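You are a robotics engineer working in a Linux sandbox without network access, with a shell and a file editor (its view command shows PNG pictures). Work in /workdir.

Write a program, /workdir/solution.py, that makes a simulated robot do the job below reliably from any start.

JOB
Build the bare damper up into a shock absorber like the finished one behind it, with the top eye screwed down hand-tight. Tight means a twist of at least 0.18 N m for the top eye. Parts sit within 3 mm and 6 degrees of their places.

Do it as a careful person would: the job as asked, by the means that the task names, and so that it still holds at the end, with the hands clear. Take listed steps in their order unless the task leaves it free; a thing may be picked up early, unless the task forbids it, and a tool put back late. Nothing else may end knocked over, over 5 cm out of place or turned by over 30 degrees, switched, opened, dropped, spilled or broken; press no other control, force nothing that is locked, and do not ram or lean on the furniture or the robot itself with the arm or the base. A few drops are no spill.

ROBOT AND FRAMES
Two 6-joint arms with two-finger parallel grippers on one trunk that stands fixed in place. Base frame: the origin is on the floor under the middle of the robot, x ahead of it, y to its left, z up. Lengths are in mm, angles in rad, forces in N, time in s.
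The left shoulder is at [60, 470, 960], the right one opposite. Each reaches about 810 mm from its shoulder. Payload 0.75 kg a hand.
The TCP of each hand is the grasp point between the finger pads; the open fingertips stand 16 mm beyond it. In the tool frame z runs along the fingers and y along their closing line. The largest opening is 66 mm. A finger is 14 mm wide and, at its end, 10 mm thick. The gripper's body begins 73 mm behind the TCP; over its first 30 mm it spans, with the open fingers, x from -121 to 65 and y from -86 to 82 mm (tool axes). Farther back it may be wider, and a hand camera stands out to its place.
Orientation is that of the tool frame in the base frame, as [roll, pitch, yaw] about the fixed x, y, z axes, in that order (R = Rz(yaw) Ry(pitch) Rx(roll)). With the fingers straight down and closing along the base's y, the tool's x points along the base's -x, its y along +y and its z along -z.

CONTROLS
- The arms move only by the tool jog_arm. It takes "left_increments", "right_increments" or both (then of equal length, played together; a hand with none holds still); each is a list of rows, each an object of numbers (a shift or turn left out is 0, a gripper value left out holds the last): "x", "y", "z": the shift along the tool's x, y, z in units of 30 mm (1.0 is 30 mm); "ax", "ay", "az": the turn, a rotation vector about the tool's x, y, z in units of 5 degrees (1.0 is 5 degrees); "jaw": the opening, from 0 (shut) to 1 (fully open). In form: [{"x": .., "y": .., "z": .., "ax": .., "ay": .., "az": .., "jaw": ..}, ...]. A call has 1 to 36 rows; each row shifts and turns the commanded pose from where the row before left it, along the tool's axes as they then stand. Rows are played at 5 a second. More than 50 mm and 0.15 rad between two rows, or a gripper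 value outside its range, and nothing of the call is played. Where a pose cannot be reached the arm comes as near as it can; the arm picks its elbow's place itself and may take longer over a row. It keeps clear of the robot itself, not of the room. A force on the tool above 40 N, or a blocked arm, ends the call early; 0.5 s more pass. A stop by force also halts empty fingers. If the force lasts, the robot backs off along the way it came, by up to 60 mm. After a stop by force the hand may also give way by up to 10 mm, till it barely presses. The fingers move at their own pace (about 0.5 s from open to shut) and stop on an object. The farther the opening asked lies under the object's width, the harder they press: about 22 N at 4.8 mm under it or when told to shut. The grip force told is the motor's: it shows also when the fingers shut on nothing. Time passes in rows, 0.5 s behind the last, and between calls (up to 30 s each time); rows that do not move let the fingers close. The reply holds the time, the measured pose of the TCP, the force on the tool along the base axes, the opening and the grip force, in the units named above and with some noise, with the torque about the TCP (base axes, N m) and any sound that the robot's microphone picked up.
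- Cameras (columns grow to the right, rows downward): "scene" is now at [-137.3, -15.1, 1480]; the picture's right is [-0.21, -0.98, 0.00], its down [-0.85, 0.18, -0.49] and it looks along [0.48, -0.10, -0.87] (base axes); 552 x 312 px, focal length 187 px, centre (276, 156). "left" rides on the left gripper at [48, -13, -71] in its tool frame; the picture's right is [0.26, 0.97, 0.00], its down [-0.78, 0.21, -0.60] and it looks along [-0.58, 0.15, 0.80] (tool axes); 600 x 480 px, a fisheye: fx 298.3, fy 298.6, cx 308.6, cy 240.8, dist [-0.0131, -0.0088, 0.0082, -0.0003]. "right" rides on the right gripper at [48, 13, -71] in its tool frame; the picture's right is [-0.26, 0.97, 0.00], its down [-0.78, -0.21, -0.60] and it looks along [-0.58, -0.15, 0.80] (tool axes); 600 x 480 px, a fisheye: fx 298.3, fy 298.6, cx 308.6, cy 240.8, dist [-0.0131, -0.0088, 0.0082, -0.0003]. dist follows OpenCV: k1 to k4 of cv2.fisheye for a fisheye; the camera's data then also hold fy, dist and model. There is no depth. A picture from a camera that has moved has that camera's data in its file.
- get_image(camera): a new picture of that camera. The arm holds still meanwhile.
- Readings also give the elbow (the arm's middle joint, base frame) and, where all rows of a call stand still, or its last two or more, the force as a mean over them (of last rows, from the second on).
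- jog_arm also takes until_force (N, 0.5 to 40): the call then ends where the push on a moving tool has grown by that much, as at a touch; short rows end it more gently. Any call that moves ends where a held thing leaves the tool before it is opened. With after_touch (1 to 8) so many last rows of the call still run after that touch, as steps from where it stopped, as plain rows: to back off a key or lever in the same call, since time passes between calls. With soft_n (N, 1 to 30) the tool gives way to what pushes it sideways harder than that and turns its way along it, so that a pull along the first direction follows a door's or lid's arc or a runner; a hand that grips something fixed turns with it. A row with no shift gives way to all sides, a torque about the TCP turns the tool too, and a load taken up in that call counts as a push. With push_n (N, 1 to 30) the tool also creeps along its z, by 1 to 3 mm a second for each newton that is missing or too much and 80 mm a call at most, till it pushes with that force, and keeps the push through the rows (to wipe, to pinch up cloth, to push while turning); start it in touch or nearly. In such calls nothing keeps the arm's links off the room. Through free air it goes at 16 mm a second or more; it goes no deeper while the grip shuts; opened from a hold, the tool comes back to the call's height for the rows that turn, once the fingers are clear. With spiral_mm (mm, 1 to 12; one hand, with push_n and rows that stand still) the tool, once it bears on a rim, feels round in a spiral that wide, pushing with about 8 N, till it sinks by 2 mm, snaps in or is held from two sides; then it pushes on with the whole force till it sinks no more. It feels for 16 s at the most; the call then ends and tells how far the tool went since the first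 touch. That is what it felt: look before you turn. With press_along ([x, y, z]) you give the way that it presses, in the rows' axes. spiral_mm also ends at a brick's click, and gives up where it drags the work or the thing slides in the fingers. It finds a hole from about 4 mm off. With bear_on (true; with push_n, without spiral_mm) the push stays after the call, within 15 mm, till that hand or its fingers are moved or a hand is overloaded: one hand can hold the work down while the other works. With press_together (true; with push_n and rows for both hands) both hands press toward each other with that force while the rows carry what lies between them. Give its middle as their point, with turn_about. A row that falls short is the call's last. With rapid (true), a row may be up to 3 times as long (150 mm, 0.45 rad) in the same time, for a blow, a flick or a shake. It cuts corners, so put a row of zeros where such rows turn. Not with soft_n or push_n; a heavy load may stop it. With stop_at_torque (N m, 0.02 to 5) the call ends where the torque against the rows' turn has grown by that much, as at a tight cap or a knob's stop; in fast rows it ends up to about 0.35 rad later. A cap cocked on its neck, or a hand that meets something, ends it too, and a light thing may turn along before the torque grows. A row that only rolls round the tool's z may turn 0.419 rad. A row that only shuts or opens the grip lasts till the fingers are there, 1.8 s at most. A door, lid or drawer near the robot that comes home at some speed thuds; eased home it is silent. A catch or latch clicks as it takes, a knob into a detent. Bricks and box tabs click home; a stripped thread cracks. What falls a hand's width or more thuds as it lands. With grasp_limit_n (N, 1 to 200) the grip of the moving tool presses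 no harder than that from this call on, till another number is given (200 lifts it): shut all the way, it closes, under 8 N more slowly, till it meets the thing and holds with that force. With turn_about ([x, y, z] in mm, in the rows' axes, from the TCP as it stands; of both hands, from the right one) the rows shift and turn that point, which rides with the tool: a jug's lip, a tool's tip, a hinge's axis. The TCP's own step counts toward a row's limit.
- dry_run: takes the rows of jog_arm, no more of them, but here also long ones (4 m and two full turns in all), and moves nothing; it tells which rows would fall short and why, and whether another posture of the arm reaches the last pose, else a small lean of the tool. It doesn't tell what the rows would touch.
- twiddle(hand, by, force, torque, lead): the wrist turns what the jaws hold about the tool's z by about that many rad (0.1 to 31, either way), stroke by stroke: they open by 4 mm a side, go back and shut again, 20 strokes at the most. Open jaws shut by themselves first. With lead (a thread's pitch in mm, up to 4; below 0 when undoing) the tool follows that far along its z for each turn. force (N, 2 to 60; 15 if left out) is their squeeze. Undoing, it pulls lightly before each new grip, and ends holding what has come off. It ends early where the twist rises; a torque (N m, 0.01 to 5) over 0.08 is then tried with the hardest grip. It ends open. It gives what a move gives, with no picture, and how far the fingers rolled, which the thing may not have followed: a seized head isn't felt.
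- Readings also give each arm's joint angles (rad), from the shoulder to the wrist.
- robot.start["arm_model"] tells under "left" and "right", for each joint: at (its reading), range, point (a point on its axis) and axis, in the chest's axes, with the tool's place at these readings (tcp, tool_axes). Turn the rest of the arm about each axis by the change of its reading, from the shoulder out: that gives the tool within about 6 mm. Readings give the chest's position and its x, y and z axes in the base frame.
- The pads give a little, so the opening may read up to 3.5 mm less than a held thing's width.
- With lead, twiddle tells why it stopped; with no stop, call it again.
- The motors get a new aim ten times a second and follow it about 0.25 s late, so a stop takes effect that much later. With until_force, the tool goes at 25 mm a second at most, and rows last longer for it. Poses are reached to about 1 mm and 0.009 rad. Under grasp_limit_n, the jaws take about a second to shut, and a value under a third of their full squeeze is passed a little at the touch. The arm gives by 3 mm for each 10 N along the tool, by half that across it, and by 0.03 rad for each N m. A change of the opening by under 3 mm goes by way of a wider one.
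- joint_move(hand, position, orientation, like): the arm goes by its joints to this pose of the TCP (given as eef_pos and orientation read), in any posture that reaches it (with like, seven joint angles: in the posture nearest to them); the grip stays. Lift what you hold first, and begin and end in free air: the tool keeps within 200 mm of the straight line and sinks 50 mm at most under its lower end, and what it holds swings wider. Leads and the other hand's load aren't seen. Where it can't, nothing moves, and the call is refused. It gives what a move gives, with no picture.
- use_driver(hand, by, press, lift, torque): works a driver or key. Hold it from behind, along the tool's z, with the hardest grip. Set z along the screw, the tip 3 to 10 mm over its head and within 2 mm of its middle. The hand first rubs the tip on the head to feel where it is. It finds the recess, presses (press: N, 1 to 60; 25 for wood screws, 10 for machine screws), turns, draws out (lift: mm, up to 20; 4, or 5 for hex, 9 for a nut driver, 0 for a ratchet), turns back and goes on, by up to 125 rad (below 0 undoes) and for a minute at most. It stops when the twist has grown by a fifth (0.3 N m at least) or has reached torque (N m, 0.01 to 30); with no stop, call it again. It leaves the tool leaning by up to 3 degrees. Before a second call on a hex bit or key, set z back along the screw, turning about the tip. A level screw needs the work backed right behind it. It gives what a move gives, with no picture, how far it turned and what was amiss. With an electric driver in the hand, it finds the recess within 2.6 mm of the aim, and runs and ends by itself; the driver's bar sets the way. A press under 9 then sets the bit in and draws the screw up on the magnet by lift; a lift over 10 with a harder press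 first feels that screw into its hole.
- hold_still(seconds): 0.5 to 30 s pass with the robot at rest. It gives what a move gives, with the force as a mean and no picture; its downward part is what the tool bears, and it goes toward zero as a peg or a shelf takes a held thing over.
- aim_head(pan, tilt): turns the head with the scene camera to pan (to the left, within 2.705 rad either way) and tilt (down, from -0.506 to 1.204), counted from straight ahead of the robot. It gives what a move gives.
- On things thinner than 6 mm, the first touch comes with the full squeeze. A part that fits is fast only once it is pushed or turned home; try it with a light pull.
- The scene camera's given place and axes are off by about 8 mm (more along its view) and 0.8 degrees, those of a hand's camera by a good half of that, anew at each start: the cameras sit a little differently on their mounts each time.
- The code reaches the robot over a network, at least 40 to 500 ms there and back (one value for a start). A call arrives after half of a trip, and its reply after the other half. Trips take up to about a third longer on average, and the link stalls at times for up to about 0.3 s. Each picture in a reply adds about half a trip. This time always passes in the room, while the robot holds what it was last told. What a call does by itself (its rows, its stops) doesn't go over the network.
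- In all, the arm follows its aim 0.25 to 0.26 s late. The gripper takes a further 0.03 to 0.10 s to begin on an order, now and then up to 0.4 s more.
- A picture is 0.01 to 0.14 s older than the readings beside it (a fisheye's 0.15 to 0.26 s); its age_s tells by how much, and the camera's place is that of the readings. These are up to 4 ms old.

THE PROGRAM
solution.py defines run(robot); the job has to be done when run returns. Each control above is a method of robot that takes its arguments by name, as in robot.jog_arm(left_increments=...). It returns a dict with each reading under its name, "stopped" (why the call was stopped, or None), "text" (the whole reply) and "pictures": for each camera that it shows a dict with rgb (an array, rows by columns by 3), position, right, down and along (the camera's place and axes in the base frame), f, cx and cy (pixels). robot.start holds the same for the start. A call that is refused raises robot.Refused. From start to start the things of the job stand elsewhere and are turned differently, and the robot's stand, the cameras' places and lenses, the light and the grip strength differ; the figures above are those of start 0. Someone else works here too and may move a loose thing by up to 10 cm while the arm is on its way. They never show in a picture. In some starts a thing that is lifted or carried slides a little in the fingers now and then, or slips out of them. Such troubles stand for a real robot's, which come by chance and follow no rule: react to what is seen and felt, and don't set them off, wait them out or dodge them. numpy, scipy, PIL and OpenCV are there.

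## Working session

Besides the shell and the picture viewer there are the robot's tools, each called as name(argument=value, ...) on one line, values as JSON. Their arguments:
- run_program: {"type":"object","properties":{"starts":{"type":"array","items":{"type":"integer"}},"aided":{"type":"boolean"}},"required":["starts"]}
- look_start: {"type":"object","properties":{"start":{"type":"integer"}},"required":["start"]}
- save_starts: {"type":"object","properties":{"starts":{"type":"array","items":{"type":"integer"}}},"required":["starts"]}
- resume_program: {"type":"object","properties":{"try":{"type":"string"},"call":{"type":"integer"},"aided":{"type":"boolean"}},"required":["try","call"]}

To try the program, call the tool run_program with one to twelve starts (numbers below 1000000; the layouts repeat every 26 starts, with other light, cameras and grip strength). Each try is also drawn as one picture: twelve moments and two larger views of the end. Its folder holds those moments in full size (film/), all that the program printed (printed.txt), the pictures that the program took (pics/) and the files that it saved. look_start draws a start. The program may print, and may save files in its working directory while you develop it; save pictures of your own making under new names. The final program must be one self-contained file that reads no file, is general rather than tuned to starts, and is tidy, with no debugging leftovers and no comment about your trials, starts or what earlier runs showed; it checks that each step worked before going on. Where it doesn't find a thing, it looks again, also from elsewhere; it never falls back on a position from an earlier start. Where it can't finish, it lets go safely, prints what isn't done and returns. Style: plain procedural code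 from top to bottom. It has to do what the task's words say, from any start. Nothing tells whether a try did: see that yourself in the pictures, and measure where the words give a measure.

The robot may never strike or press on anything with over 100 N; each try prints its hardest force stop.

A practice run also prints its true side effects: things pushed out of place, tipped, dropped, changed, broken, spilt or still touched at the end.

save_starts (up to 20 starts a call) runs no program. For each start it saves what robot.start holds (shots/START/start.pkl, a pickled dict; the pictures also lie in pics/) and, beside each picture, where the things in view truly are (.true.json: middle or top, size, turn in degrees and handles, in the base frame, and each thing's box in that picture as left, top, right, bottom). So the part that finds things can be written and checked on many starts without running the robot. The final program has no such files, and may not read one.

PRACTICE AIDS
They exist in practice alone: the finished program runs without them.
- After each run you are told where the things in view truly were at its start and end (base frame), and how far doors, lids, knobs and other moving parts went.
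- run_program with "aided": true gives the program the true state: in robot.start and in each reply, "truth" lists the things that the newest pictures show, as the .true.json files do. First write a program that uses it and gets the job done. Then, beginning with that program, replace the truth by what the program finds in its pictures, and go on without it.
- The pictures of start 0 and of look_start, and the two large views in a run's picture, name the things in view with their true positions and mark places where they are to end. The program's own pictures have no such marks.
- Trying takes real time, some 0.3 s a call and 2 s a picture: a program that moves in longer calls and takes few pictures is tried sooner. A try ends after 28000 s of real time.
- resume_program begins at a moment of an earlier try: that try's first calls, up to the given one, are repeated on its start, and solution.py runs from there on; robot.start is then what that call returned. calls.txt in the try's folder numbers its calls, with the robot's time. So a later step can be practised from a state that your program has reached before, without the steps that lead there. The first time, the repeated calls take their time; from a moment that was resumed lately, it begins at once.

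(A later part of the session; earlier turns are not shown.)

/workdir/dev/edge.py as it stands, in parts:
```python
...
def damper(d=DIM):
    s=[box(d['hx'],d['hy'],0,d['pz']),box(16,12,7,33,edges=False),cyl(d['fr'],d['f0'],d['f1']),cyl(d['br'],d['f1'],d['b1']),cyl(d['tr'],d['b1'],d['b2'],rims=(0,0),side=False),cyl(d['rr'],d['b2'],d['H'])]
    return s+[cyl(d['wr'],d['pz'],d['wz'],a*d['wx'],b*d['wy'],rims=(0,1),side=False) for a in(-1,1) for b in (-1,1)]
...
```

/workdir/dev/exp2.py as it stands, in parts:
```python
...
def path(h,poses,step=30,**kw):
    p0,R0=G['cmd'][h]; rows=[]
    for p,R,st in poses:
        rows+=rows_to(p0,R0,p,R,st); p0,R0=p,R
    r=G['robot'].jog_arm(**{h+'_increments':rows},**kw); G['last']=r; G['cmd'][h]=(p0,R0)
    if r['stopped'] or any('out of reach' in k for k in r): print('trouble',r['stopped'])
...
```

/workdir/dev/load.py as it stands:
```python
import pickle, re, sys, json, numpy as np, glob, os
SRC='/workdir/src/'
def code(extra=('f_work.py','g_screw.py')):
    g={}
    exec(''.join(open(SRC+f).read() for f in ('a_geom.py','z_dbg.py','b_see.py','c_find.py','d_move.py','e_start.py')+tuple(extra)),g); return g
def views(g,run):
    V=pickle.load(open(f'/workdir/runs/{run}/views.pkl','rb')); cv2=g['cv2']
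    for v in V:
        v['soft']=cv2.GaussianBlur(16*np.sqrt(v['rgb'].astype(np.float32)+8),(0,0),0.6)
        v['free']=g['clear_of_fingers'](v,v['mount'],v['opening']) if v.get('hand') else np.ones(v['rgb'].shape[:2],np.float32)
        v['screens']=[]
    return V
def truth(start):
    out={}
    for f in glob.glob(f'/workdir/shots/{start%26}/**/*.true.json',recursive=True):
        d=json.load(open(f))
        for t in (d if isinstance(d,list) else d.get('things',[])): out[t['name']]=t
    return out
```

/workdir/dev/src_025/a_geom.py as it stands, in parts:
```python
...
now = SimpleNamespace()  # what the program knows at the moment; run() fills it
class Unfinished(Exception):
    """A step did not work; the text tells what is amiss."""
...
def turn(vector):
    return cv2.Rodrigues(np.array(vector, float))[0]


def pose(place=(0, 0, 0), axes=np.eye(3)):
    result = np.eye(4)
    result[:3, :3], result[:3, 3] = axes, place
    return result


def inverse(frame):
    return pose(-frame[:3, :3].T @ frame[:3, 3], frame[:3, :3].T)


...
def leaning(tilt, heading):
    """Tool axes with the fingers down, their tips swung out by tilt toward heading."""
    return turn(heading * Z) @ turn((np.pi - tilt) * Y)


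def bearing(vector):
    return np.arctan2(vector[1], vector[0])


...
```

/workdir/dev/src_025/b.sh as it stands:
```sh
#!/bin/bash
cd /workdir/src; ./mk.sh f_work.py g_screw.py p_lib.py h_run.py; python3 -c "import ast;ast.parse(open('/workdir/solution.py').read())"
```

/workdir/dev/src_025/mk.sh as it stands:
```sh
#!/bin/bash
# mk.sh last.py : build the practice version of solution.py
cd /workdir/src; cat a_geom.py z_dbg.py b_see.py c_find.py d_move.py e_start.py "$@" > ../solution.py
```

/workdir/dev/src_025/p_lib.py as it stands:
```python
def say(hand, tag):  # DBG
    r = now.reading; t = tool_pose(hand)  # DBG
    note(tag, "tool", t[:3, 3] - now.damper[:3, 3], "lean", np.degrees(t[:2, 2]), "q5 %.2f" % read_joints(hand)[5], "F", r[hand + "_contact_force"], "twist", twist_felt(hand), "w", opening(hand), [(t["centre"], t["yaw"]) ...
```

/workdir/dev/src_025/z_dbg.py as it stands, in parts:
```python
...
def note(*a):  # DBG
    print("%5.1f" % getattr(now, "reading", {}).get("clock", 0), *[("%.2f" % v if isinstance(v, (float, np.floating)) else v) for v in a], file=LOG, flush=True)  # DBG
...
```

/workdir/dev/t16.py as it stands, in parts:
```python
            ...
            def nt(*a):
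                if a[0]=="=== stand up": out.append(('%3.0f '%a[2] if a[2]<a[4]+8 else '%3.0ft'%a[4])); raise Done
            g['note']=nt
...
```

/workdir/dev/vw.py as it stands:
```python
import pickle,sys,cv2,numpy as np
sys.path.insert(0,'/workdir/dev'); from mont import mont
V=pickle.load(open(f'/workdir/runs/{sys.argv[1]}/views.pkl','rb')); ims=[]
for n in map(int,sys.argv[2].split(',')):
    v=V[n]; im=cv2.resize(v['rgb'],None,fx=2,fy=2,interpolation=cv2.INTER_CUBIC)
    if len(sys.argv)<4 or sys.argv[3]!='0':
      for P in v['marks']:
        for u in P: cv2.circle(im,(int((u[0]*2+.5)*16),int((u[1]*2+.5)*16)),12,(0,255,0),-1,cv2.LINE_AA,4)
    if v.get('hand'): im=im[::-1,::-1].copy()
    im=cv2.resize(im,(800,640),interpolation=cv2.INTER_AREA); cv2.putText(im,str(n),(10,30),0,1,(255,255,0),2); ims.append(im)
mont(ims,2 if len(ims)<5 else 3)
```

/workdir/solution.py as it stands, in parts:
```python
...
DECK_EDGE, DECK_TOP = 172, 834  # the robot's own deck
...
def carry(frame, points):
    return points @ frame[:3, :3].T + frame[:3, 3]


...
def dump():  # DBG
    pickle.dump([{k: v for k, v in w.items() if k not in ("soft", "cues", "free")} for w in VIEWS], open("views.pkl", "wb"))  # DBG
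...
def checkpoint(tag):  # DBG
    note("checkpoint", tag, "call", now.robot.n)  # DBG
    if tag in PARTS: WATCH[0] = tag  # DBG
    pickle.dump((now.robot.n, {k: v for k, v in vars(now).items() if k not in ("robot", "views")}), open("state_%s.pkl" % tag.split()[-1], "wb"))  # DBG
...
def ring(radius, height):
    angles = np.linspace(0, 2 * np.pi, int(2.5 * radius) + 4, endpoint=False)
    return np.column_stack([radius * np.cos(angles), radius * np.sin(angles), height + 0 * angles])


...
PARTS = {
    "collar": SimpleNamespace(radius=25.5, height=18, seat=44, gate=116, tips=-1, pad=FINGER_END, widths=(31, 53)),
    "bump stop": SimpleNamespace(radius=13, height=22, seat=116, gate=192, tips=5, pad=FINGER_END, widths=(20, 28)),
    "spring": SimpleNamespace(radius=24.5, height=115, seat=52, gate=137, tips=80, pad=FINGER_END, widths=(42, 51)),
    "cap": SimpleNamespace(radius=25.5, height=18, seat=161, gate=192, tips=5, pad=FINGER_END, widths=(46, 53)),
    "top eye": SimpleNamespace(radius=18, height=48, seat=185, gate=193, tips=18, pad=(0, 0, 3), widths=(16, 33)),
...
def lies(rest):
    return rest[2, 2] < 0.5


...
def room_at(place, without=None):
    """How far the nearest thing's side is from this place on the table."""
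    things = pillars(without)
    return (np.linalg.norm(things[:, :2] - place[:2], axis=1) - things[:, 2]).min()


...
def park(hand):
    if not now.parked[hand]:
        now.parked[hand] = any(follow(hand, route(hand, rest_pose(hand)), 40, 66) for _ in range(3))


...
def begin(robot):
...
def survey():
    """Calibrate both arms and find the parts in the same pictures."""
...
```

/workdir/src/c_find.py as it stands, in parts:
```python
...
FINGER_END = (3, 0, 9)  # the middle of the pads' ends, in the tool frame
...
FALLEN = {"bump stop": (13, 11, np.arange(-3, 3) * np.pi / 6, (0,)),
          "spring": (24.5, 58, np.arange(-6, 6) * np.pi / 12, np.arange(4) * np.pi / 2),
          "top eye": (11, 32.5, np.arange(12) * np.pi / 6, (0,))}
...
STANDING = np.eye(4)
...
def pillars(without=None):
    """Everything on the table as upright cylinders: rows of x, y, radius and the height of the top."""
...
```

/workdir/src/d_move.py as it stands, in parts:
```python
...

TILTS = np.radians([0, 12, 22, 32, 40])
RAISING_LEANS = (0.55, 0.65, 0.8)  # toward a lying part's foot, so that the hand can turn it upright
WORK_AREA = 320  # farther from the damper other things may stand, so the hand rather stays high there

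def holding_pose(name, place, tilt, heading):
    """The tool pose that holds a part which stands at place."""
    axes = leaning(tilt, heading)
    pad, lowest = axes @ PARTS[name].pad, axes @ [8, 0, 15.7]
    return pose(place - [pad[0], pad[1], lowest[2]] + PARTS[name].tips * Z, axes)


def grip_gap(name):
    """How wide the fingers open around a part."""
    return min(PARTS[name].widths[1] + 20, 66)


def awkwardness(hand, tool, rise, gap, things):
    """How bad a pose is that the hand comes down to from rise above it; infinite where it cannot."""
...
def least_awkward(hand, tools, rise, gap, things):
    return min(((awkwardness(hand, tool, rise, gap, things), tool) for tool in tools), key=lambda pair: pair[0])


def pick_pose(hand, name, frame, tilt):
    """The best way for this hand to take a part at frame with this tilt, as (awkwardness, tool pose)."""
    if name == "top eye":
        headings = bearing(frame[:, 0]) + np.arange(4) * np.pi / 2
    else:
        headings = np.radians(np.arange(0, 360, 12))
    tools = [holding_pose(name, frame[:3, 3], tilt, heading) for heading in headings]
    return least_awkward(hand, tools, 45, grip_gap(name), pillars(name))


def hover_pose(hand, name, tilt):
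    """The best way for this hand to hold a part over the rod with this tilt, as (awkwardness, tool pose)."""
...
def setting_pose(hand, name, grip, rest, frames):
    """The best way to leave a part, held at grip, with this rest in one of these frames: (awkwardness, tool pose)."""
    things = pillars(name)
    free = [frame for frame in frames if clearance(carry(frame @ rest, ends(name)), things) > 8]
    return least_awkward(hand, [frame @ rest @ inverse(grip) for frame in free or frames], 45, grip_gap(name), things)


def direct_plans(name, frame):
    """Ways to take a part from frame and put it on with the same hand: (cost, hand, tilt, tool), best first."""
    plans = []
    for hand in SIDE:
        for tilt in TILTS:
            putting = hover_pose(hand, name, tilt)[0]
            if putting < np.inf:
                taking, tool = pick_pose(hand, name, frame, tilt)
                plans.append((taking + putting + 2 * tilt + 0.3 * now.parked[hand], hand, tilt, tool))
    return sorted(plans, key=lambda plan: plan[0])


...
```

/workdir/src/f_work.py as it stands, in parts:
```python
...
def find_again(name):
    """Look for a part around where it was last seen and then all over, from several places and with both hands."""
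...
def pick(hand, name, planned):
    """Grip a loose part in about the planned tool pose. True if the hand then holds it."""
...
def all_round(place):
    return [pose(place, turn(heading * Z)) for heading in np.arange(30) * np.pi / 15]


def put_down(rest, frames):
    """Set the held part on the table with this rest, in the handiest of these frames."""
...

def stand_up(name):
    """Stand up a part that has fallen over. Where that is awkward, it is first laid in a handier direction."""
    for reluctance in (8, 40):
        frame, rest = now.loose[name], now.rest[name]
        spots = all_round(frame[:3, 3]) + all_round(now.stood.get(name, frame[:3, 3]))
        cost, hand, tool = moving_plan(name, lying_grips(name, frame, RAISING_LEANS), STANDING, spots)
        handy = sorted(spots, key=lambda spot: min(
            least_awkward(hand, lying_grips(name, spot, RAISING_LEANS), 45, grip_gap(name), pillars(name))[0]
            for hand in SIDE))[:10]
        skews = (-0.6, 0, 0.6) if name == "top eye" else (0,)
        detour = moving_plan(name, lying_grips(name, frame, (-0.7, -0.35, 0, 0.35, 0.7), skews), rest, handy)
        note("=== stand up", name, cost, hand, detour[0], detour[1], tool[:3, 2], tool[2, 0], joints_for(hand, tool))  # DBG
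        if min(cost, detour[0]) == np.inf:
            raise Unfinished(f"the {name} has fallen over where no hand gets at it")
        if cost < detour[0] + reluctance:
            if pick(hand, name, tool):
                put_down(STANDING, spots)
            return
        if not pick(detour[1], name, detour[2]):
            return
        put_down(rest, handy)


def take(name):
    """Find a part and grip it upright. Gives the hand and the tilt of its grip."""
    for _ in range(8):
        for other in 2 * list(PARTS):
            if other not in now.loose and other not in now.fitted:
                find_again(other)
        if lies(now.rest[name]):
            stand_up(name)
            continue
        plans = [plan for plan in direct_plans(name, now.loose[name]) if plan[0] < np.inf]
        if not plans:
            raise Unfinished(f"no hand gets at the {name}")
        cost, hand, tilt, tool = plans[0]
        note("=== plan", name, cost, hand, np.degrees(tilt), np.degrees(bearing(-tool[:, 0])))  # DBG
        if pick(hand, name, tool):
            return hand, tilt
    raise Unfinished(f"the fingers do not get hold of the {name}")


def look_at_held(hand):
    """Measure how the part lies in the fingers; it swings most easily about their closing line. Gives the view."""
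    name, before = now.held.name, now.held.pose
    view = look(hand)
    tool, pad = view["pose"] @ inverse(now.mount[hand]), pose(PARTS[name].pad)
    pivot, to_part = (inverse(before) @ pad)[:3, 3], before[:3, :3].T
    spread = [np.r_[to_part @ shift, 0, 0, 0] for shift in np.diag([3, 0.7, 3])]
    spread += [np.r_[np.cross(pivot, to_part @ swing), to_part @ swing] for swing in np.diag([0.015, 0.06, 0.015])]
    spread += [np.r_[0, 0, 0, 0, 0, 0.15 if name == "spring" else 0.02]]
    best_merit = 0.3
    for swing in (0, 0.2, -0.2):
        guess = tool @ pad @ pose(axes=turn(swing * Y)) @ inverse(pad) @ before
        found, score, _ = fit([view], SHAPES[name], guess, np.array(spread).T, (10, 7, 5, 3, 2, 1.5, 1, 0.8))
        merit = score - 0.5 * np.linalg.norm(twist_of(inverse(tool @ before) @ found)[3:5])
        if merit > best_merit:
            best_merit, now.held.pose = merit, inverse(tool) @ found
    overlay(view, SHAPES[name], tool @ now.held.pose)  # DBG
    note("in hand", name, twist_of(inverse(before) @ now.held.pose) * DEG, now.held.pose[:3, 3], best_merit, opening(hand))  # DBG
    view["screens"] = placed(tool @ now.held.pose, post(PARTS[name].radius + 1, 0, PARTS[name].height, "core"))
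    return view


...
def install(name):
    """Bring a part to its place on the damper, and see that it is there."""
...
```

```bash
cd /workdir/src; python3 - <<'E'
def sub(f,a,b):
    s=open(f).read(); assert s.count(a)==1,(f,a,s.count(a)); open(f,'w').write(s.replace(a,b))
s=open('f_work.py').read()
a=s.index('def stand_up'); b=s.index('def take(')
s=s[:a]+'''def stand_up(name):
    """Stand up a part that has fallen over. Where that is awkward, it is first laid in a handier direction."""
    raising = lying_grips(name, (0.55, 0.65, 0.8))
    turning = lying_grips(name, (-0.7, -0.35, 0, 0.35, 0.7), (-0.6, 0, 0.6) if name == "top eye" else (0,))
    for reluctance in (6, 40):
        frame, rest = now.loose[name], now.rest[name]
        spots = all_round(frame[:3, 3]) + all_round(now.stood.get(name, frame[:3, 3]))
        direct, *later = moving_plans(name, [frame] + spots, raising, STANDING, spots)
        least = min(plan.cost for plan in later)
        handy = [spot for spot, plan in zip(spots, later) if plan.cost <= least + 2]
        detour = moving_plans(name, [frame], turning, rest, handy)[0]
        note("=== stand up", name, direct.cost, direct.hand, detour.cost, detour.hand, least)  # DBG
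        if min(direct.cost, detour.cost + least) == np.inf:
            raise Unfinished(f"the {name} has fallen over where no hand gets at it")
        if direct.cost < detour.cost + least + reluctance:
            if pick(direct.hand, name, direct.tool):
                put_down(STANDING, spots)
            return
        if not pick(detour.hand, name, detour.tool):
            return
        put_down(rest, handy)


'''+s[b:]
s=s.replace('''        plans = [plan for plan in direct_plans(name, now.loose[name]) if plan[0] < np.inf]
        if not plans:
            raise Unfinished(f"no hand gets at the {name}")
        cost, hand, tilt, tool = plans[0]
        note("=== plan", name, cost, hand, np.degrees(tilt), np.degrees(bearing(-tool[:, 0])))  # DBG
        if pick(hand, name, tool):
            return hand, tilt
''','''        plan = fitting_plan(name)
        note("=== plan", name, plan.cost, plan.hand, np.degrees(plan.tilt), np.degrees(bearing(-plan.tool[:, 0])))  # DBG
        if plan.cost == np.inf:
            raise Unfinished(f"no hand gets at the {name}")
        if pick(plan.hand, name, plan.tool):
            return plan.hand, plan.tilt
''')
open('f_work.py','w').write(s)
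s=open('d_move.py').read()
s=s.replace('''RAISING_LEANS = (0.55, 0.65, 0.8)  # toward a lying part's foot, so that the hand can turn it upright
''','')
a=s.index('def direct_plans')
s=s[:a]+'''def cheapest(plans):
    return min(plans, key=lambda plan: plan.cost)


def fitting_plan(name):
    """The best hand, tilt and tool pose for taking a standing part and putting it on with the same grip."""
    plans = []
    for hand in SIDE:
        for tilt in TILTS:
            taking, tool = pick_pose(hand, name, now.loose[name], tilt)
            cost = taking + hover_pose(hand, name, tilt)[0] + 2 * tilt + 0.3 * now.parked[hand]
            plans.append(SimpleNamespace(cost=cost, hand=hand, tilt=tilt, tool=tool))
    return cheapest(plans)


def lying_grips(name, leans, skews=(0,)):
    """Tool poses across a lying part, counted from its frame; the tips lean toward its foot, either way round."""
    ways = [leaning(side * lean, skew + (side < 0) * np.pi) for lean in leans for skew in skews for side in (1, -1)]
    return [pose(FALLEN[name][0] * Z - axes @ FINGER_END, axes) for axes in ways]


def moving_plans(name, starts, grips, rest, frames):
    """For a part lying at each of starts, the best hand and grip for leaving it with this rest in one of frames."""
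    things = pillars(name)
    ways = [(hand, grip, setting_pose(hand, name, inverse(grip) @ now.rest[name], rest, frames)[0])
            for hand in SIDE for grip in grips]
    return [cheapest(SimpleNamespace(cost=awkwardness(hand, start @ grip, 45, grip_gap(name), things) + leaving,
                                     hand=hand, tool=start @ grip) for hand, grip, leaving in ways)
            for start in starts]


'''
s=s.replace('''    if name == "top eye":
        headings = bearing(frame[:, 0]) + np.arange(4) * np.pi / 2
    else:
        headings = np.radians(np.arange(0, 360, 12))
    tools = [holding_pose(name, frame[:3, 3], tilt, heading) for heading in headings]
    return least_awkward(hand, tools, 45, grip_gap(name), pillars(name))
''','''    def best_of(headings):
        tools = [holding_pose(name, frame[:3, 3], tilt, bearing(frame[:, 0]) + heading) for heading in headings]
        return least_awkward(hand, tools, 45, grip_gap(name), pillars(name))

    if name != "top eye":
        return best_of(ALL_ROUND)
    on_flats, on_rounds = best_of((0, np.pi)), best_of((np.pi / 2, -np.pi / 2))
    return on_flats if on_flats[0] < on_rounds[0] + 0.7 else (on_rounds[0] + 0.7, on_rounds[1])
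''')
s=s.replace('''TILTS = np.radians([0, 12, 22, 32, 40])
''','''TILTS = np.radians([0, 12, 22, 32, 40])
ALL_ROUND = np.radians(np.arange(0, 360, 12))
''')
open('d_move.py','w').write(s)
sub('f_work.py','for heading in np.arange(30) * np.pi / 15]','for heading in ALL_ROUND]')
s=open('../dev/t16.py').read()
s=s.replace("out.append(('%3.0f '%a[2] if a[2]<a[4]+8 else '%3.0ft'%a[4]))","out.append(('%3.0f '%a[2] if a[2]<a[4]+a[6]+6 else '%3.0ft'%(a[4]+a[6])))")
open('../dev/t16.py','w').write(s)
E
./b.sh; cd ../dev; (for r in 5 6; do python3 t16.py 025_start$r > /tmp/o$r.txt & done; wait); cat /tmp/o{5,6}.txt
cat > t17.py <<'E'
# offline: plans when the part has been moved by up to 10 cm
from load import *
g=code(); now=g['now']; g['note']=lambda *a:None; pose,turn,Z=g['pose'],g['turn'],g['Z']; rng=np.random.default_rng(0)
for run in sys.argv[1:]:
    line=[]
    for name in g['PARTS']:
        f=f'/workdir/runs/{run}/state_{name.split()[-1]}.pkl'
        if not os.path.exists(f): continue
        st=pickle.load(open(f,'rb'))[1]; out=[]
        while len(out)<8:
            vars(now).update(pickle.loads(pickle.dumps(st))); now.rest={k:np.eye(4) for k in now.loose}
            if name not in now.loose: break
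            p=now.loose[name][:3,3]+turn(rng.uniform(0,7)*Z)[:,0]*rng.uniform(50,100)
            if g['room_at'](p,name)<g['PARTS'][name].radius+15 or p[0]<215: continue
            now.loose[name]=pose(p,turn(rng.uniform(0,7)*Z)); out.append('%.0f'%g['fitting_plan'](name).cost)
        line.append(name[:6]+' '+' '.join(out))
    print(run,' | '.join(line),flush=True)
E
(python3 t17.py 025_start{0,2,3,5,6,8} > /tmp/a.txt & python3 t17.py 025_start{11,12,13,14,15,17} > /tmp/b.txt; wait); cat /tmp/a.txt /tmp/b.txt
```

```text
025_start5 top eye    [499. 175. 730.]   2    2t   3    2t   2t   2t   2t   2t   5    4    4    2t
025_start5 spring     [ 415. -120.  730.]   3    1t   6    4  inft    -    -    - inft   2t    -    -
025_start5 bump stop  [456.  62. 730.]   8t   8t   8t   9t   9t  10t  10t  10t   9t  12    8t   8t
025_start6 top eye    [331. -25. 730.]   2t   9    5t  15t    -    -    -    -  13t   3    2t   8 
025_start6 spring     [455.  54. 730.]   5t    -    -    - inft inft inft inft   2    1    1t   3 
025_start6 bump stop  [552. -69. 730.]  16t  11t  12  inft inft inft inft inft inft inft inft inft
025_start0 collar 2 inf 2 inf 2 2 2 5 | bump s 2 3 2 2 1 2 2 2 | spring 0 0 0 0 0 0 0 0 | cap 0 0 0 0 1 0 0 1 | top ey 0 0 1 0 0 0 0 1
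025_start2 collar inf inf 6 7 2 2 5 3 | bump s 0 2 2 1 3 0 2 1 | spring 1 1 1 1 1 1 1 1 | cap 1 2 2 1 1 2 2 1 | top ey 1 3 0 0 2 1 0 1
025_start3 collar 1 3 3 3 2 2 3 1 | bump s 1 2 0 0 2 0 3 0 | spring 0 0 0 0 0 0 0 0 | cap 2 0 0 1 0 1 1 0 | top ey 3 0 1 1 3 1 1 2
025_start5 collar 0 0 0 0 1 0 0 0 | bump s 0 0 1 1 0 1 0 0 | spring 1 2 2 0 2 1 2 2 | cap 1 1 1 1 1 1 1 1 | top ey 0 0 3 1 1 0 0 0
025_start6 collar 1 1 2 2 1 2 2 1 | bump s 8 0 inf inf 2 inf inf 9 | spring 2 2 3 2 2 3 3 2 | cap 2 1 1 1 1 1 1 1 | top ey 2 1 2 1 2 3 2 1
025_start8 collar 1 0 1 0 2 0 0 1 | bump s 0 1 3 1 1 2 1 4 | spring 2 1 2 1 2 1 2 1 | cap 0 0 0 0 5 0 1 0 | top ey 2 1 2 2 2 2 2 2
025_start11 collar 1 3 1 3 1 1 0 1 | bump s 0 2 0 0 0 1 0 0 | spring 1 1 0 2 2 1 2 3 | cap 1 1 1 1 3 2 2 2 | top ey 3 2 2 1 1 2 1 4
025_start12 collar 2 1 2 3 4 4 1 3 | bump s 0 0 0 0 2 0 0 0 | spring inf 3 inf 4 inf 2 2 2 | cap 0 0 0 2 3 0 0 2 | top ey 0 1 0 1 0 2 0 2
025_start13 collar 1 1 2 1 2 2 1 2 | bump s 1 1 1 1 1 1 1 1 | spring 1 1 1 1 1 1 1 1 | cap 1 1 1 1 1 1 1 1 | top ey 2 2 7 6 3 2 3 5
025_start14 collar 0 4 3 0 5 1 0 0 | bump s 1 2 inf 6 5 1 4 inf | spring 2 2 1 2 2 2 2 2 | cap 1 2 1 2 1 1 1 1 | top ey 0 0 0 2 0 0 4 1
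025_start15 collar 0 2 0 0 0 1 0 0 | bump s 1 1 0 0 0 0 0 0 | spring 1 0 3 2 1 2 1 1 | cap 0 1 0 0 0 0 0 0 | top ey 2 2 2 2 2 1 0 1
025_start17 collar 3 1 2 2 4 1 2 2 | bump s 2 1 1 2 2 1 3 1 | spring 1 1 0 2 2 2 1 1 | cap 0 0 2 0 1 0 0 0 | top ey 1 1 1 1 1 0 1 3
```

```bash
cd /workdir/dev; cat > t18.py <<'E'
from load import *
g=code(); now=g['now']; g['note']=lambda *a:None; pose,turn,Z=g['pose'],g['turn'],g['Z']; rng=np.random.default_rng(0)
for run in sys.argv[1:]:
    for name in ("collar","bump stop","spring"):
        f=f'/workdir/runs/{run}/state_{name.split()[-1]}.pkl'
        st=pickle.load(open(f,'rb'))[1]; n=0
        while n<12:
            vars(now).update(pickle.loads(pickle.dumps(st))); now.rest={k:np.eye(4) for k in now.loose}
            p=now.loose[name][:3,3]+turn(rng.uniform(0,7)*Z)[:,0]*rng.uniform(50,100)
            if g['room_at'](p,name)<g['PARTS'][name].radius+15 or p[0]<215: continue
            n+=1; now.loose[name]=pose(p,turn(rng.uniform(0,7)*Z))
            if g['fitting_plan'](name).cost<99: continue
            a=min((g['pick_pose'](h,name,now.loose[name],t)[0],h,t) for h in g['SIDE'] for t in (-.7,-.4,0,.2,.4,.55,.7,.8,.87))
            keep=dict(now.loose); now.loose={name:keep[name]}; b=g['fitting_plan'](name).cost
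            print(run,name,p.round()[:2],'damper',now.damper[:2,3].round(),'fin',now.finished[0][:2,3].round(),'relay %.1f %s %.2f'%a,'alone %.1f'%b,flush=True)
E
(python3 t18.py 025_start{0,2,3,5,6,8} > /tmp/a.txt & python3 t18.py 025_start{11,12,13,14,15,17} > /tmp/b.txt; wait); cat /tmp/a.txt /tmp/b.txt; cd ..; grep -h -A12 "close look.* 0\.0[0-9]$" runs/02[346]_*/log.txt | grep -E "close look.* 0\.0[0-9]$|truth" | cut -c1-120 | head -20
```

```text
025_start0 collar [584. -16.] damper [375.  93.] fin [653. 115.] relay 3.0 right 0.80 alone inf
025_start0 collar [582.  -3.] damper [375.  93.] fin [653. 115.] relay 5.7 left 0.80 alone inf
025_start2 collar [235. 210.] damper [333.  39.] fin [ 558. -118.] relay inf left -0.70 alone 1.7
025_start2 collar [228. 183.] damper [333.  39.] fin [ 558. -118.] relay inf left -0.70 alone 1.6
025_start2 collar [241. 185.] damper [333.  39.] fin [ 558. -118.] relay inf left -0.70 alone 1.6
025_start3 bump stop [ 405. -155.] damper [ 330. -132.] fin [ 557. -287.] relay inf left -0.70 alone 1.2
025_start3 bump stop [ 408. -154.] damper [ 330. -132.] fin [ 557. -287.] relay inf left -0.70 alone 0.8
025_start6 bump stop [648. -61.] damper [414. -45.] fin [ 641. -200.] relay inf left -0.70 alone inf
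025_start6 bump stop [497. -24.] damper [414. -45.] fin [ 641. -200.] relay inf left -0.70 alone inf
025_start6 bump stop [610. -33.] damper [414. -45.] fin [ 641. -200.] relay 2.0 right 0.80 alone inf
025_start6 bump stop [630. -91.] damper [414. -45.] fin [ 641. -200.] relay inf left -0.70 alone inf
025_start6 bump stop [612. -34.] damper [414. -45.] fin [ 641. -200.] relay 1.9 right 0.80 alone inf
025_start6 bump stop [ 624. -109.] damper [414. -45.] fin [ 641. -200.] relay inf left -0.70 alone inf
025_start12 spring [606.  46.] damper [ 408. -138.] fin [ 644. -282.] relay 1.4 left 0.80 alone inf
025_start12 spring [580.  84.] damper [ 408. -138.] fin [ 644. -282.] relay 0.6 left 0.70 alone inf
025_start12 spring [596. 106.] damper [ 408. -138.] fin [ 644. -282.] relay 2.0 left 0.70 alone inf
025_start12 spring [594.  14.] damper [ 408. -138.] fin [ 644. -282.] relay 1.5 left 0.87 alone inf
025_start12 spring [561. 152.] damper [ 408. -138.] fin [ 644. -282.] relay 2.8 left 0.70 alone inf
025_start12 spring [596.  29.] damper [ 408. -138.] fin [ 644. -282.] relay 1.3 left 0.87 alone inf
025_start14 bump stop [638.  21.] damper [345. -63.] fin [ 586. -195.] relay inf left -0.70 alone inf
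025_start14 bump stop [623. -15.] damper [345. -63.] fin [ 586. -195.] relay 1.6 right 0.80 alone inf
025_start14 bump stop [639.  15.] damper [345. -63.] fin [ 586. -195.] relay inf left -0.70 alone inf
225.1 close look spring [ -1.24   2.8    0.17  -0.02   0.05 179.  ] 0.02
229.2   truth [('spring', [369.0, 209.0, 787.0], -142.0, 0)]
233.8   truth [('spring', [369.0, 209.0, 787.0], -142.0, 0)]
103.4 close look collar [-5.81  0.51 -0.11 -0.   -0.    0.06] 0.01
107.5   truth [('collar', [356.0, 36.0, 739.0], 76.0, 0)]
116.2   truth [('collar', [356.0, 36.0, 739.0], 76.0, 0)]
 97.8 close look collar [ 1.91 -0.34  0.15  0.   -0.01  0.86] 0.02
102.1   truth [('collar', [327.0, -301.0, 739.0], 39.0, 0)]
106.7   truth [('collar', [327.0, -301.0, 739.0], 39.0, 0)]
110.5   truth [('collar', [327.0, -301.0, 739.0], 39.0, 0)]
465.6 close look top eye [  6.38   0.21  -0.13  -0.     0.03 -10.56] 0.06
 97.4 close look spring [  -0.     -0.      0.     -0.     -0.   -135.01] 0.00
114.9   truth [('stop', [246.0, 62.0, 741.0], -54.0, 0)]
118.5   truth [('stop', [246.0, 62.0, 741.0], -54.0, 0)]
104.4 close look spring [ -0.23   0.04   0.     0.     0.   -45.01] 0.00
117.3   truth [('stop', [556.0, 10.0, 741.0], 42.0, 0)]
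120.8   truth [('stop', [556.0, 10.0, 741.0], 42.0, 0)]
381.0 close look spring [10.13  0.19 -0.66 -0.   -0.   10.77] 0.03
391.2   truth [('spring', [406.0, -135.0, 755.0], -161.0, 90)]
459.6 close look spring [-8.59 -1.2  -0.37 -0.   -0.   -9.88] 0.05
```

```bash
cd /workdir/src; python3 - <<'E'
s=open('f_work.py').read()
a=s.index('def stand_up'); b=s.index('def look_at_held')
s=s[:a]+'''def stand_up(name):
    """Stand up a fallen part; where that is awkward, first lay it in a handier direction. False if no hand can."""
    raising = lying_grips(name, (0.55, 0.65, 0.8))
    turning = lying_grips(name, (-0.7, -0.35, 0, 0.35, 0.7), (-0.6, 0, 0.6) if name == "top eye" else (0,))
    for reluctance in (6, 40):
        frame, rest = now.loose[name], now.rest[name]
        spots = all_round(frame[:3, 3]) + all_round(now.stood.get(name, frame[:3, 3]))
        direct, *later = moving_plans(name, [frame] + spots, raising, STANDING, spots)
        least = min(plan.cost for plan in later)
        handy = [spot for spot, plan in zip(spots, later) if plan.cost <= least + 2]
        detour = moving_plans(name, [frame], turning, rest, handy)[0]
        note("=== stand up", name, direct.cost, direct.hand, detour.cost, detour.hand, least)  # DBG
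        if min(direct.cost, detour.cost + least) == np.inf:
            return False
        plan, goal = (direct, (STANDING, spots))
        if direct.cost > detour.cost + least + reluctance:
            plan, goal = detour, (rest, handy)
        if pick(plan.hand, name, plan.tool):
            put_down(*goal)
        if plan is direct or name not in now.loose:
            break
    return True


def shift_aside(name):
    """Move a standing part to a free place near the damper. False if no hand can."""
    places = carry(now.damper, ring(135, 0)[::25])
    frames = [frame for place in places if place[0] > DECK_EDGE + 80 and room_at(place) > 70
              for frame in all_round(place)[::3]]
    if lies(now.rest[name]) or not frames:
        return False
    headings = np.arange(4) * np.pi / 2 if name == "top eye" else ALL_ROUND[::2]
    grips = [holding_pose(name, np.zeros(3), tilt, heading) for tilt in (0, 0.4, 0.7, 0.82) for heading in headings]
    plan = moving_plans(name, [now.loose[name]], grips, STANDING, frames)[0]
    note("=== shift aside", name, plan.cost, plan.hand)  # DBG
    if plan.cost < np.inf and pick(plan.hand, name, plan.tool):
        put_down(STANDING, frames)
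    return plan.cost < np.inf


def take(name):
    """Find a part and grip it upright, making room for that where needed. Gives the hand and the grip's tilt."""
    for _ in range(8):
        for other in 2 * list(PARTS):
            if other not in now.loose and other not in now.fitted:
                find_again(other)
        place = now.loose[name][:3, 3]
        nearest = sorted(now.loose, key=lambda other: np.linalg.norm(now.loose[other][:3, 3] - place))
        if lies(now.rest[name]):
            possible = stand_up(name)
        else:
            plan = fitting_plan(name)
            possible = plan.cost < np.inf
            note("=== plan", name, plan.cost, plan.hand, np.degrees(plan.tilt), np.degrees(bearing(-plan.tool[:, 0])))  # DBG
            if possible and pick(plan.hand, name, plan.tool):
                return plan.hand, plan.tilt
        if not possible and not any(shift_aside(other) for other in nearest[:2]):
            raise Unfinished(f"no hand gets at the {name}")
    raise Unfinished(f"the fingers do not get hold of the {name}")


'''+s[b:]
s=s.replace("plan, goal = (direct, (STANDING, spots))","plan, goal = direct, (STANDING, spots)")
open('f_work.py','w').write(s)
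E
cat > p_sh.py <<'E'
def run(robot):
    begin(robot)
    try:
        survey()
        for name in ("spring", "collar", "bump stop"):
            checkpoint(name)
            for other in PARTS:
                if other not in now.loose: find_again(other)
            t = time.process_time()
            print(name, shift_aside(name), now.reading["clock"], time.process_time() - t)
        for name in ("collar", "bump stop", "spring"):
            checkpoint(name); install(name)
    except Unfinished as e:
        print("FAILED", e)
    finally:
        dump()
    for hand in SIDE: park(hand)
E
./mk.sh f_work.py g_screw.py p_lib.py p_sh.py; python3 -c "import ast;ast.parse(open('/workdir/solution.py').read())"
```

```text
(no output)
```

run_program(starts=[32,38,40], aided=true)

```text
start 32: the program ran to its end; ended at 401 s after 134 calls; force stops 0; side effects: none; picture: runs/027_start32/film.png
truly, at the start (base frame, mm): spring collar middle [383.0, 45.0, 739.0], turned 56.0 degrees; yellow bump stop middle [567.0, -71.0, 741.0], turned -123.0 degrees; red shock spring middle [469.0, 48.0, 787.0], turned -41.0 degrees; black spring cap middle [412.0, -204.0, 739.0], turned 170.0 degrees; top eye middle [347.0, -31.0, 754.0], turned -102.0 degrees
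truly, at the end (base frame, mm): spring collar middle [430.0, -50.0, 783.0], turned 150.0 degrees; yellow bump stop middle [430.0, -50.0, 856.0], turned -150.0 degrees; red shock spring middle [430.0, -50.0, 839.0], turned -102.0 degrees; black spring cap middle [412.0, -204.0, 739.0], turned 170.0 degrees; top eye middle [347.0, -31.0, 754.0], turned -102.0 degrees; silver gear shaft middle [470.0, -415.0, 777.0], turned 90.0 degrees; brown gear shaft middle [470.0, -479.0, 777.0], turned 90.0 degrees; large red-sealed bearing middle [385.0, -479.0, 744.0], turned 90.0 degrees; small red-sealed bearing middle [385.0, -415.0, 742.0], turned 90.0 degrees; shaft block middle [425.0, -447.0, 742.0], turned -90.0 degrees; medium brown gear middle [595.0, -435.0, 740.0], turned -120.0 degrees; small silver gear middle [595.0, -520.0, 740.0], turned 70.0 degrees
spring True 126.3 2.931696476999999
collar True 163.8 2.733848134999999
bump stop True 202.2 2.151942785000003

start 38: the program ran to its end; ended at 478 s after 124 calls; force stops 0; side effects: none; picture: runs/027_start38/film.png
truly, at the start (base frame, mm): spring collar middle [558.0, -139.0, 739.0], turned 63.0 degrees; yellow bump stop middle [431.0, -298.0, 741.0], turned 6.0 degrees; red shock spring middle [560.0, 40.0, 787.0], turned -116.0 degrees; black spring cap middle [355.0, -379.0, 739.0], turned -55.0 degrees; top eye middle [341.0, -166.0, 754.0], turned 6.0 degrees
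truly, at the end (base frame, mm): spring collar middle [431.0, -299.0, 739.0], turned -62.0 degrees; yellow bump stop middle [431.0, -298.0, 741.0], turned 6.0 degrees; red shock spring middle [514.0, -44.0, 787.0], turned -145.0 degrees; black spring cap middle [355.0, -379.0, 739.0], turned -55.0 degrees; top eye middle [341.0, -166.0, 754.0], turned 6.0 degrees; silver gear shaft middle [470.0, -515.0, 777.0], turned 90.0 degrees; small red-sealed bearing middle [385.0, -515.0, 742.0], turned 90.0 degrees; large red-sealed bearing middle [385.0, -579.0, 744.0], turned 90.0 degrees; brown gear shaft middle [470.0, -579.0, 777.0], turned 90.0 degrees; shaft block middle [425.0, -547.0, 742.0], turned -90.0 degrees
spring True 121.2 7.893464695999999
collar True 162.2 4.187635761000003
bump stop True 178.0 1.6849455340000006
FAILED the collar is not to be seen

start 40: the program ran to its end; ended at 306 s after 101 calls; force stops 0; side effects: none; picture: runs/027_start40/film.png
truly, at the start (base frame, mm): spring collar middle [493.0, -60.0, 739.0], turned -154.0 degrees; yellow bump stop middle [556.0, 10.0, 741.0], turned 42.0 degrees; red shock spring middle [476.0, 44.0, 787.0], turned -171.0 degrees; black spring cap middle [322.0, 72.0, 739.0], turned -45.0 degrees; top eye middle [283.0, -175.0, 754.0], turned 168.0 degrees; silver gear shaft middle [370.0, -415.0, 777.0], turned 90.0 degrees; small red-sealed bearing middle [285.0, -415.0, 742.0], turned 90.0 degrees
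truly, at the end (base frame, mm): spring collar middle [330.0, -51.0, 783.0], turned -122.0 degrees; yellow bump stop middle [330.0, -50.0, 856.0], turned 15.0 degrees; red shock spring middle [330.0, -50.0, 839.0], turned -55.0 degrees; black spring cap middle [322.0, 72.0, 739.0], turned -45.0 degrees; top eye middle [283.0, -175.0, 754.0], turned 168.0 degrees; silver gear shaft middle [370.0, -415.0, 777.0], turned 90.0 degrees; brown gear shaft middle [370.0, -479.0, 777.0], turned 90.0 degrees; large red-sealed bearing middle [285.0, -479.0, 744.0], turned 90.0 degrees; small red-sealed bearing middle [285.0, -415.0, 742.0], turned 90.0 degrees; shaft block middle [325.0, -447.0, 742.0], turned -90.0 degrees; medium brown gear middle [495.0, -435.0, 740.0], turned -120.0 degrees; small silver gear middle [495.0, -520.0, 740.0], turned 70.0 degrees; large brown gear middle [495.0, -610.0, 740.0], turned -52.0 degrees
spring True 130.2 3.167842596
collar False 130.2 0.0012283279999998342
bump stop False 130.2 0.001648500000001718
```

```bash
cd /workdir; grep -v -E "route" runs/027_start38/log.txt | sed -E 's/ +/ /g; s/np.True_/T/' | cut -c1-150 | sed -n '/finished/,$p' | head -90
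```

```text
 65.1 finished [ 675. -276. 730.] 1.33
 65.1 finished [ 230.76 -150.72 1.23 -0.06 0.08 -0.11] 0.65
 65.1 candidate spring False [572.16 60.46 730.73] -126.86 1.25 0.57
 65.1 candidate spring False [566.05 59.05 727.83] 31.95 0.87 0.28
 65.1 candidate spring False [587.35 76.54 729.55] 130.45 0.76 0.28
 65.1 candidate bump stop False [ 451.67 -284.84 730.6 ] 0.75 0.72 0.80
 65.1 candidate cap False [ 376.88 -367.04 730.67] -0.45 1.27 0.82
 65.1 candidate collar False [ 576.81 -120.89 727.98] 0.59 0.99 0.69
 65.1 candidate collar False [ 379.22 -371.46 734.11] 1.02 0.84 0.37
 65.1 candidate top eye False [ 357.39 -153.78 729.88] 7.55 0.98 0.59
 65.1 candidate top eye False [ 382.57 -349.15 728.17] 118.96 0.84 0.37
 65.1 candidate top eye False [ 303.6 -110.33 728.66] 101.00 0.56 0.17
 65.1 candidate top eye False [291.19 46.4 729.57] 91.88 0.54 0.43
 65.1 checkpoint spring call 23
 65.1 === shift aside spring 0.75 left
102.1 truth [('spring', [560.0, 40.0, 787.0], -116.0, 0)]
102.1 picture 9 left
102.1 close look spring [2.03 0.08 0.19 0. 0. 6.98] 0.68
105.9 truth [('spring', [560.0, 40.0, 787.0], -116.0, 0)]
105.9 picture 10 left
105.9 close look spring [ 0.69 -0.74 0.02 0. 0. 1.41] 0.63
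111.8 gripped spring 48.40 28.00
115.3 truth [('spring', [517.0, -42.0, 825.0], -142.0, 0)]
115.3 picture 11 left
115.3 in hand spring [ 0.21 1.95 1.41 0.32 -0.07 0.25] [57.95 -0.91 75.78] 0.61 48.40
121.2 checkpoint collar call 37
121.2 === shift aside collar 0.39 right
141.0 truth [('collar', [558.0, -139.0, 739.0], 63.0, 0)]
141.0 picture 12 right
141.0 close look collar [-4.52 -0.05 -0.72 0. 0. -2.72] 0.70
144.8 truth [('collar', [558.0, -139.0, 739.0], 63.0, 0)]
144.8 picture 13 right
144.8 close look collar [ 0.4 -0.76 1.78 0. 0. -3.92] 0.61
150.2 gripped collar 49.70 28.00
162.2 checkpoint bump stop call 50
162.2 === shift aside bump stop 0.60 right
174.9 truth [('stop', [431.0, -298.0, 741.0], 6.0, 0)]
174.9 picture 14 right
174.9 close look bump stop [-1.24 0.5 0.41 0. 0. 3.52] 0.69
178.0 truth [('stop', [431.0, -298.0, 741.0], 6.0, 0)]
178.0 picture 15 right
178.0 close look bump stop [-3.62 2.78 2.48 0. 0. 0.01] 0.20
178.0 candidate bump stop False [ 463.6 -329.82 731.79] -2.56 0.60 0.25
178.0 candidate bump stop True [ 456.59 -329.06 729.74] 87.68 0.60 0.32
178.0 checkpoint collar call 55
185.7 truth [('collar', [431.0, -299.0, 739.0], -62.0, 0)]
185.7 picture 16 right
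185.7 damper right 0.76 [ 0.49 0.01 0.16 0.08 0.09 -0.04]
185.7 candidate bump stop False [ 451.65 -284.72 730.03] -0.06 0.83 0.82
185.7 candidate bump stop True [ 450.68 -285.72 729.94] 31.67 0.83 0.67
185.7 === plan collar 0.46 right 12.00 48.00
192.9 truth [('collar', [431.0, -299.0, 739.0], -62.0, 0)]
192.9 picture 17 right
192.9 close look collar [ 0.51 0.62 -0.01 0. 0. -0.02] 0.01
196.3 truth [('collar', [431.0, -299.0, 739.0], -62.0, 0)]
196.3 picture 18 right
196.3 damper right 0.71 [-0.38 -1.21 -1.38 -0.06 0.07 -0.15]
196.3 candidate collar False [327.22 121.43 730.04] 0.00 0.59 0.11
196.3 candidate collar False [ 359.57 -157.55 729.76] -0.23 0.48 0.20
196.3 candidate collar False [405.61 123.76 730.06] 0.04 0.48 0.10
196.3 candidate collar False [360.04 118.93 730.37] 0.01 0.36 0.11
196.3 candidate collar False [433.7 124.51 730.06] 0.00 0.32 0.06
196.3 candidate collar False [275.55 66.14 730.19] -0.18 0.30 0.09
207.5 truth [('collar', [431.0, -299.0, 739.0], -62.0, 0)]
207.5 picture 19 left
207.5 damper left 0.77 [ 2.11 -0.74 0.45 -0.07 -0.17 0.13]
207.5 candidate collar False [ 358.75 -157.61 729.7 ] 0.03 0.48 0.21
207.5 candidate collar False [325.27 121.32 730.46] 0.57 0.40 0.14
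207.5 candidate collar False [416.9 123.14 730.55] 0.04 0.31 0.08
220.7 truth [('collar', [431.0, -299.0, 739.0], -62.0, 0)]
220.7 picture 20 right
220.7 damper right 0.70 [-0.03 0.24 -0.8 0.19 -0.05 0.12]
220.7 candidate collar False [ 357.25 -171.36 730.03] 0.25 0.66 0.06
220.7 candidate collar False [ 332.03 -199.03 729.24] -0.01 0.51 0.32
220.7 candidate collar False [ 363.6 -149.64 729.41] 1.39 0.42 0.10
220.7 candidate collar False [325.4 121.09 729.32] 0.12 0.41 0.11
220.7 candidate collar False [307.35 122.83 729.73] 0.05 0.40 0.05
220.7 candidate collar False [282.08 82.4 730.13] -0.84 0.39 0.13
235.6 truth [('collar', [431.0, -299.0, 739.0], -62.0, 0)]
235.6 picture 21 left
235.6 damper left 0.76 [ 0.18 0.19 -1. -0.17 0.05 0.1 ]
235.6 candidate collar False [ 359.23 -157.92 729.31] -1.13 0.54 0.19
235.6 candidate collar False [338.64 125.87 729.06] 0.00 0.42 0.06
235.6 candidate collar False [309.05 125.92 729.7 ] 0.38 0.38 0.05
235.6 candidate collar False [358.89 128.39 729.13] -0.58 0.34 0.08
235.6 candidate collar False [560.31 125.68 729.72] 0.01 0.34 0.23
235.6 candidate collar False [389.9 122.88 731.23] 0.01 0.33 0.05
249.9 truth [('collar', [431.0, -299.0, 739.0], -62.0, 0)]
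249.9 picture 22 right
249.9 damper right 0.72 [-1.01 0.52 -0.31 0.16 -0.02 0.04]
```

```bash
cd /workdir; python3 dev/vw.py 027_start38 13,14,15,16 0; sed -n 44,58p runs/027_start38/calls.txt | cut -c1-250
```

```text
44 147.1 s jog_arm
45 149.0 s jog_arm
46 150.2 s jog_arm
47 156.7 s jog_arm
48 159.2 s jog_arm
49 161.2 s jog_arm
50 162.2 s jog_arm
51 171.5 s jog_arm
52 174.9 s jog_arm
53 174.9 s get_image
54 178.0 s jog_arm
55 178.0 s get_image
56 185.7 s jog_arm
57 185.8 s get_image
58 192.9 s jog_arm
```

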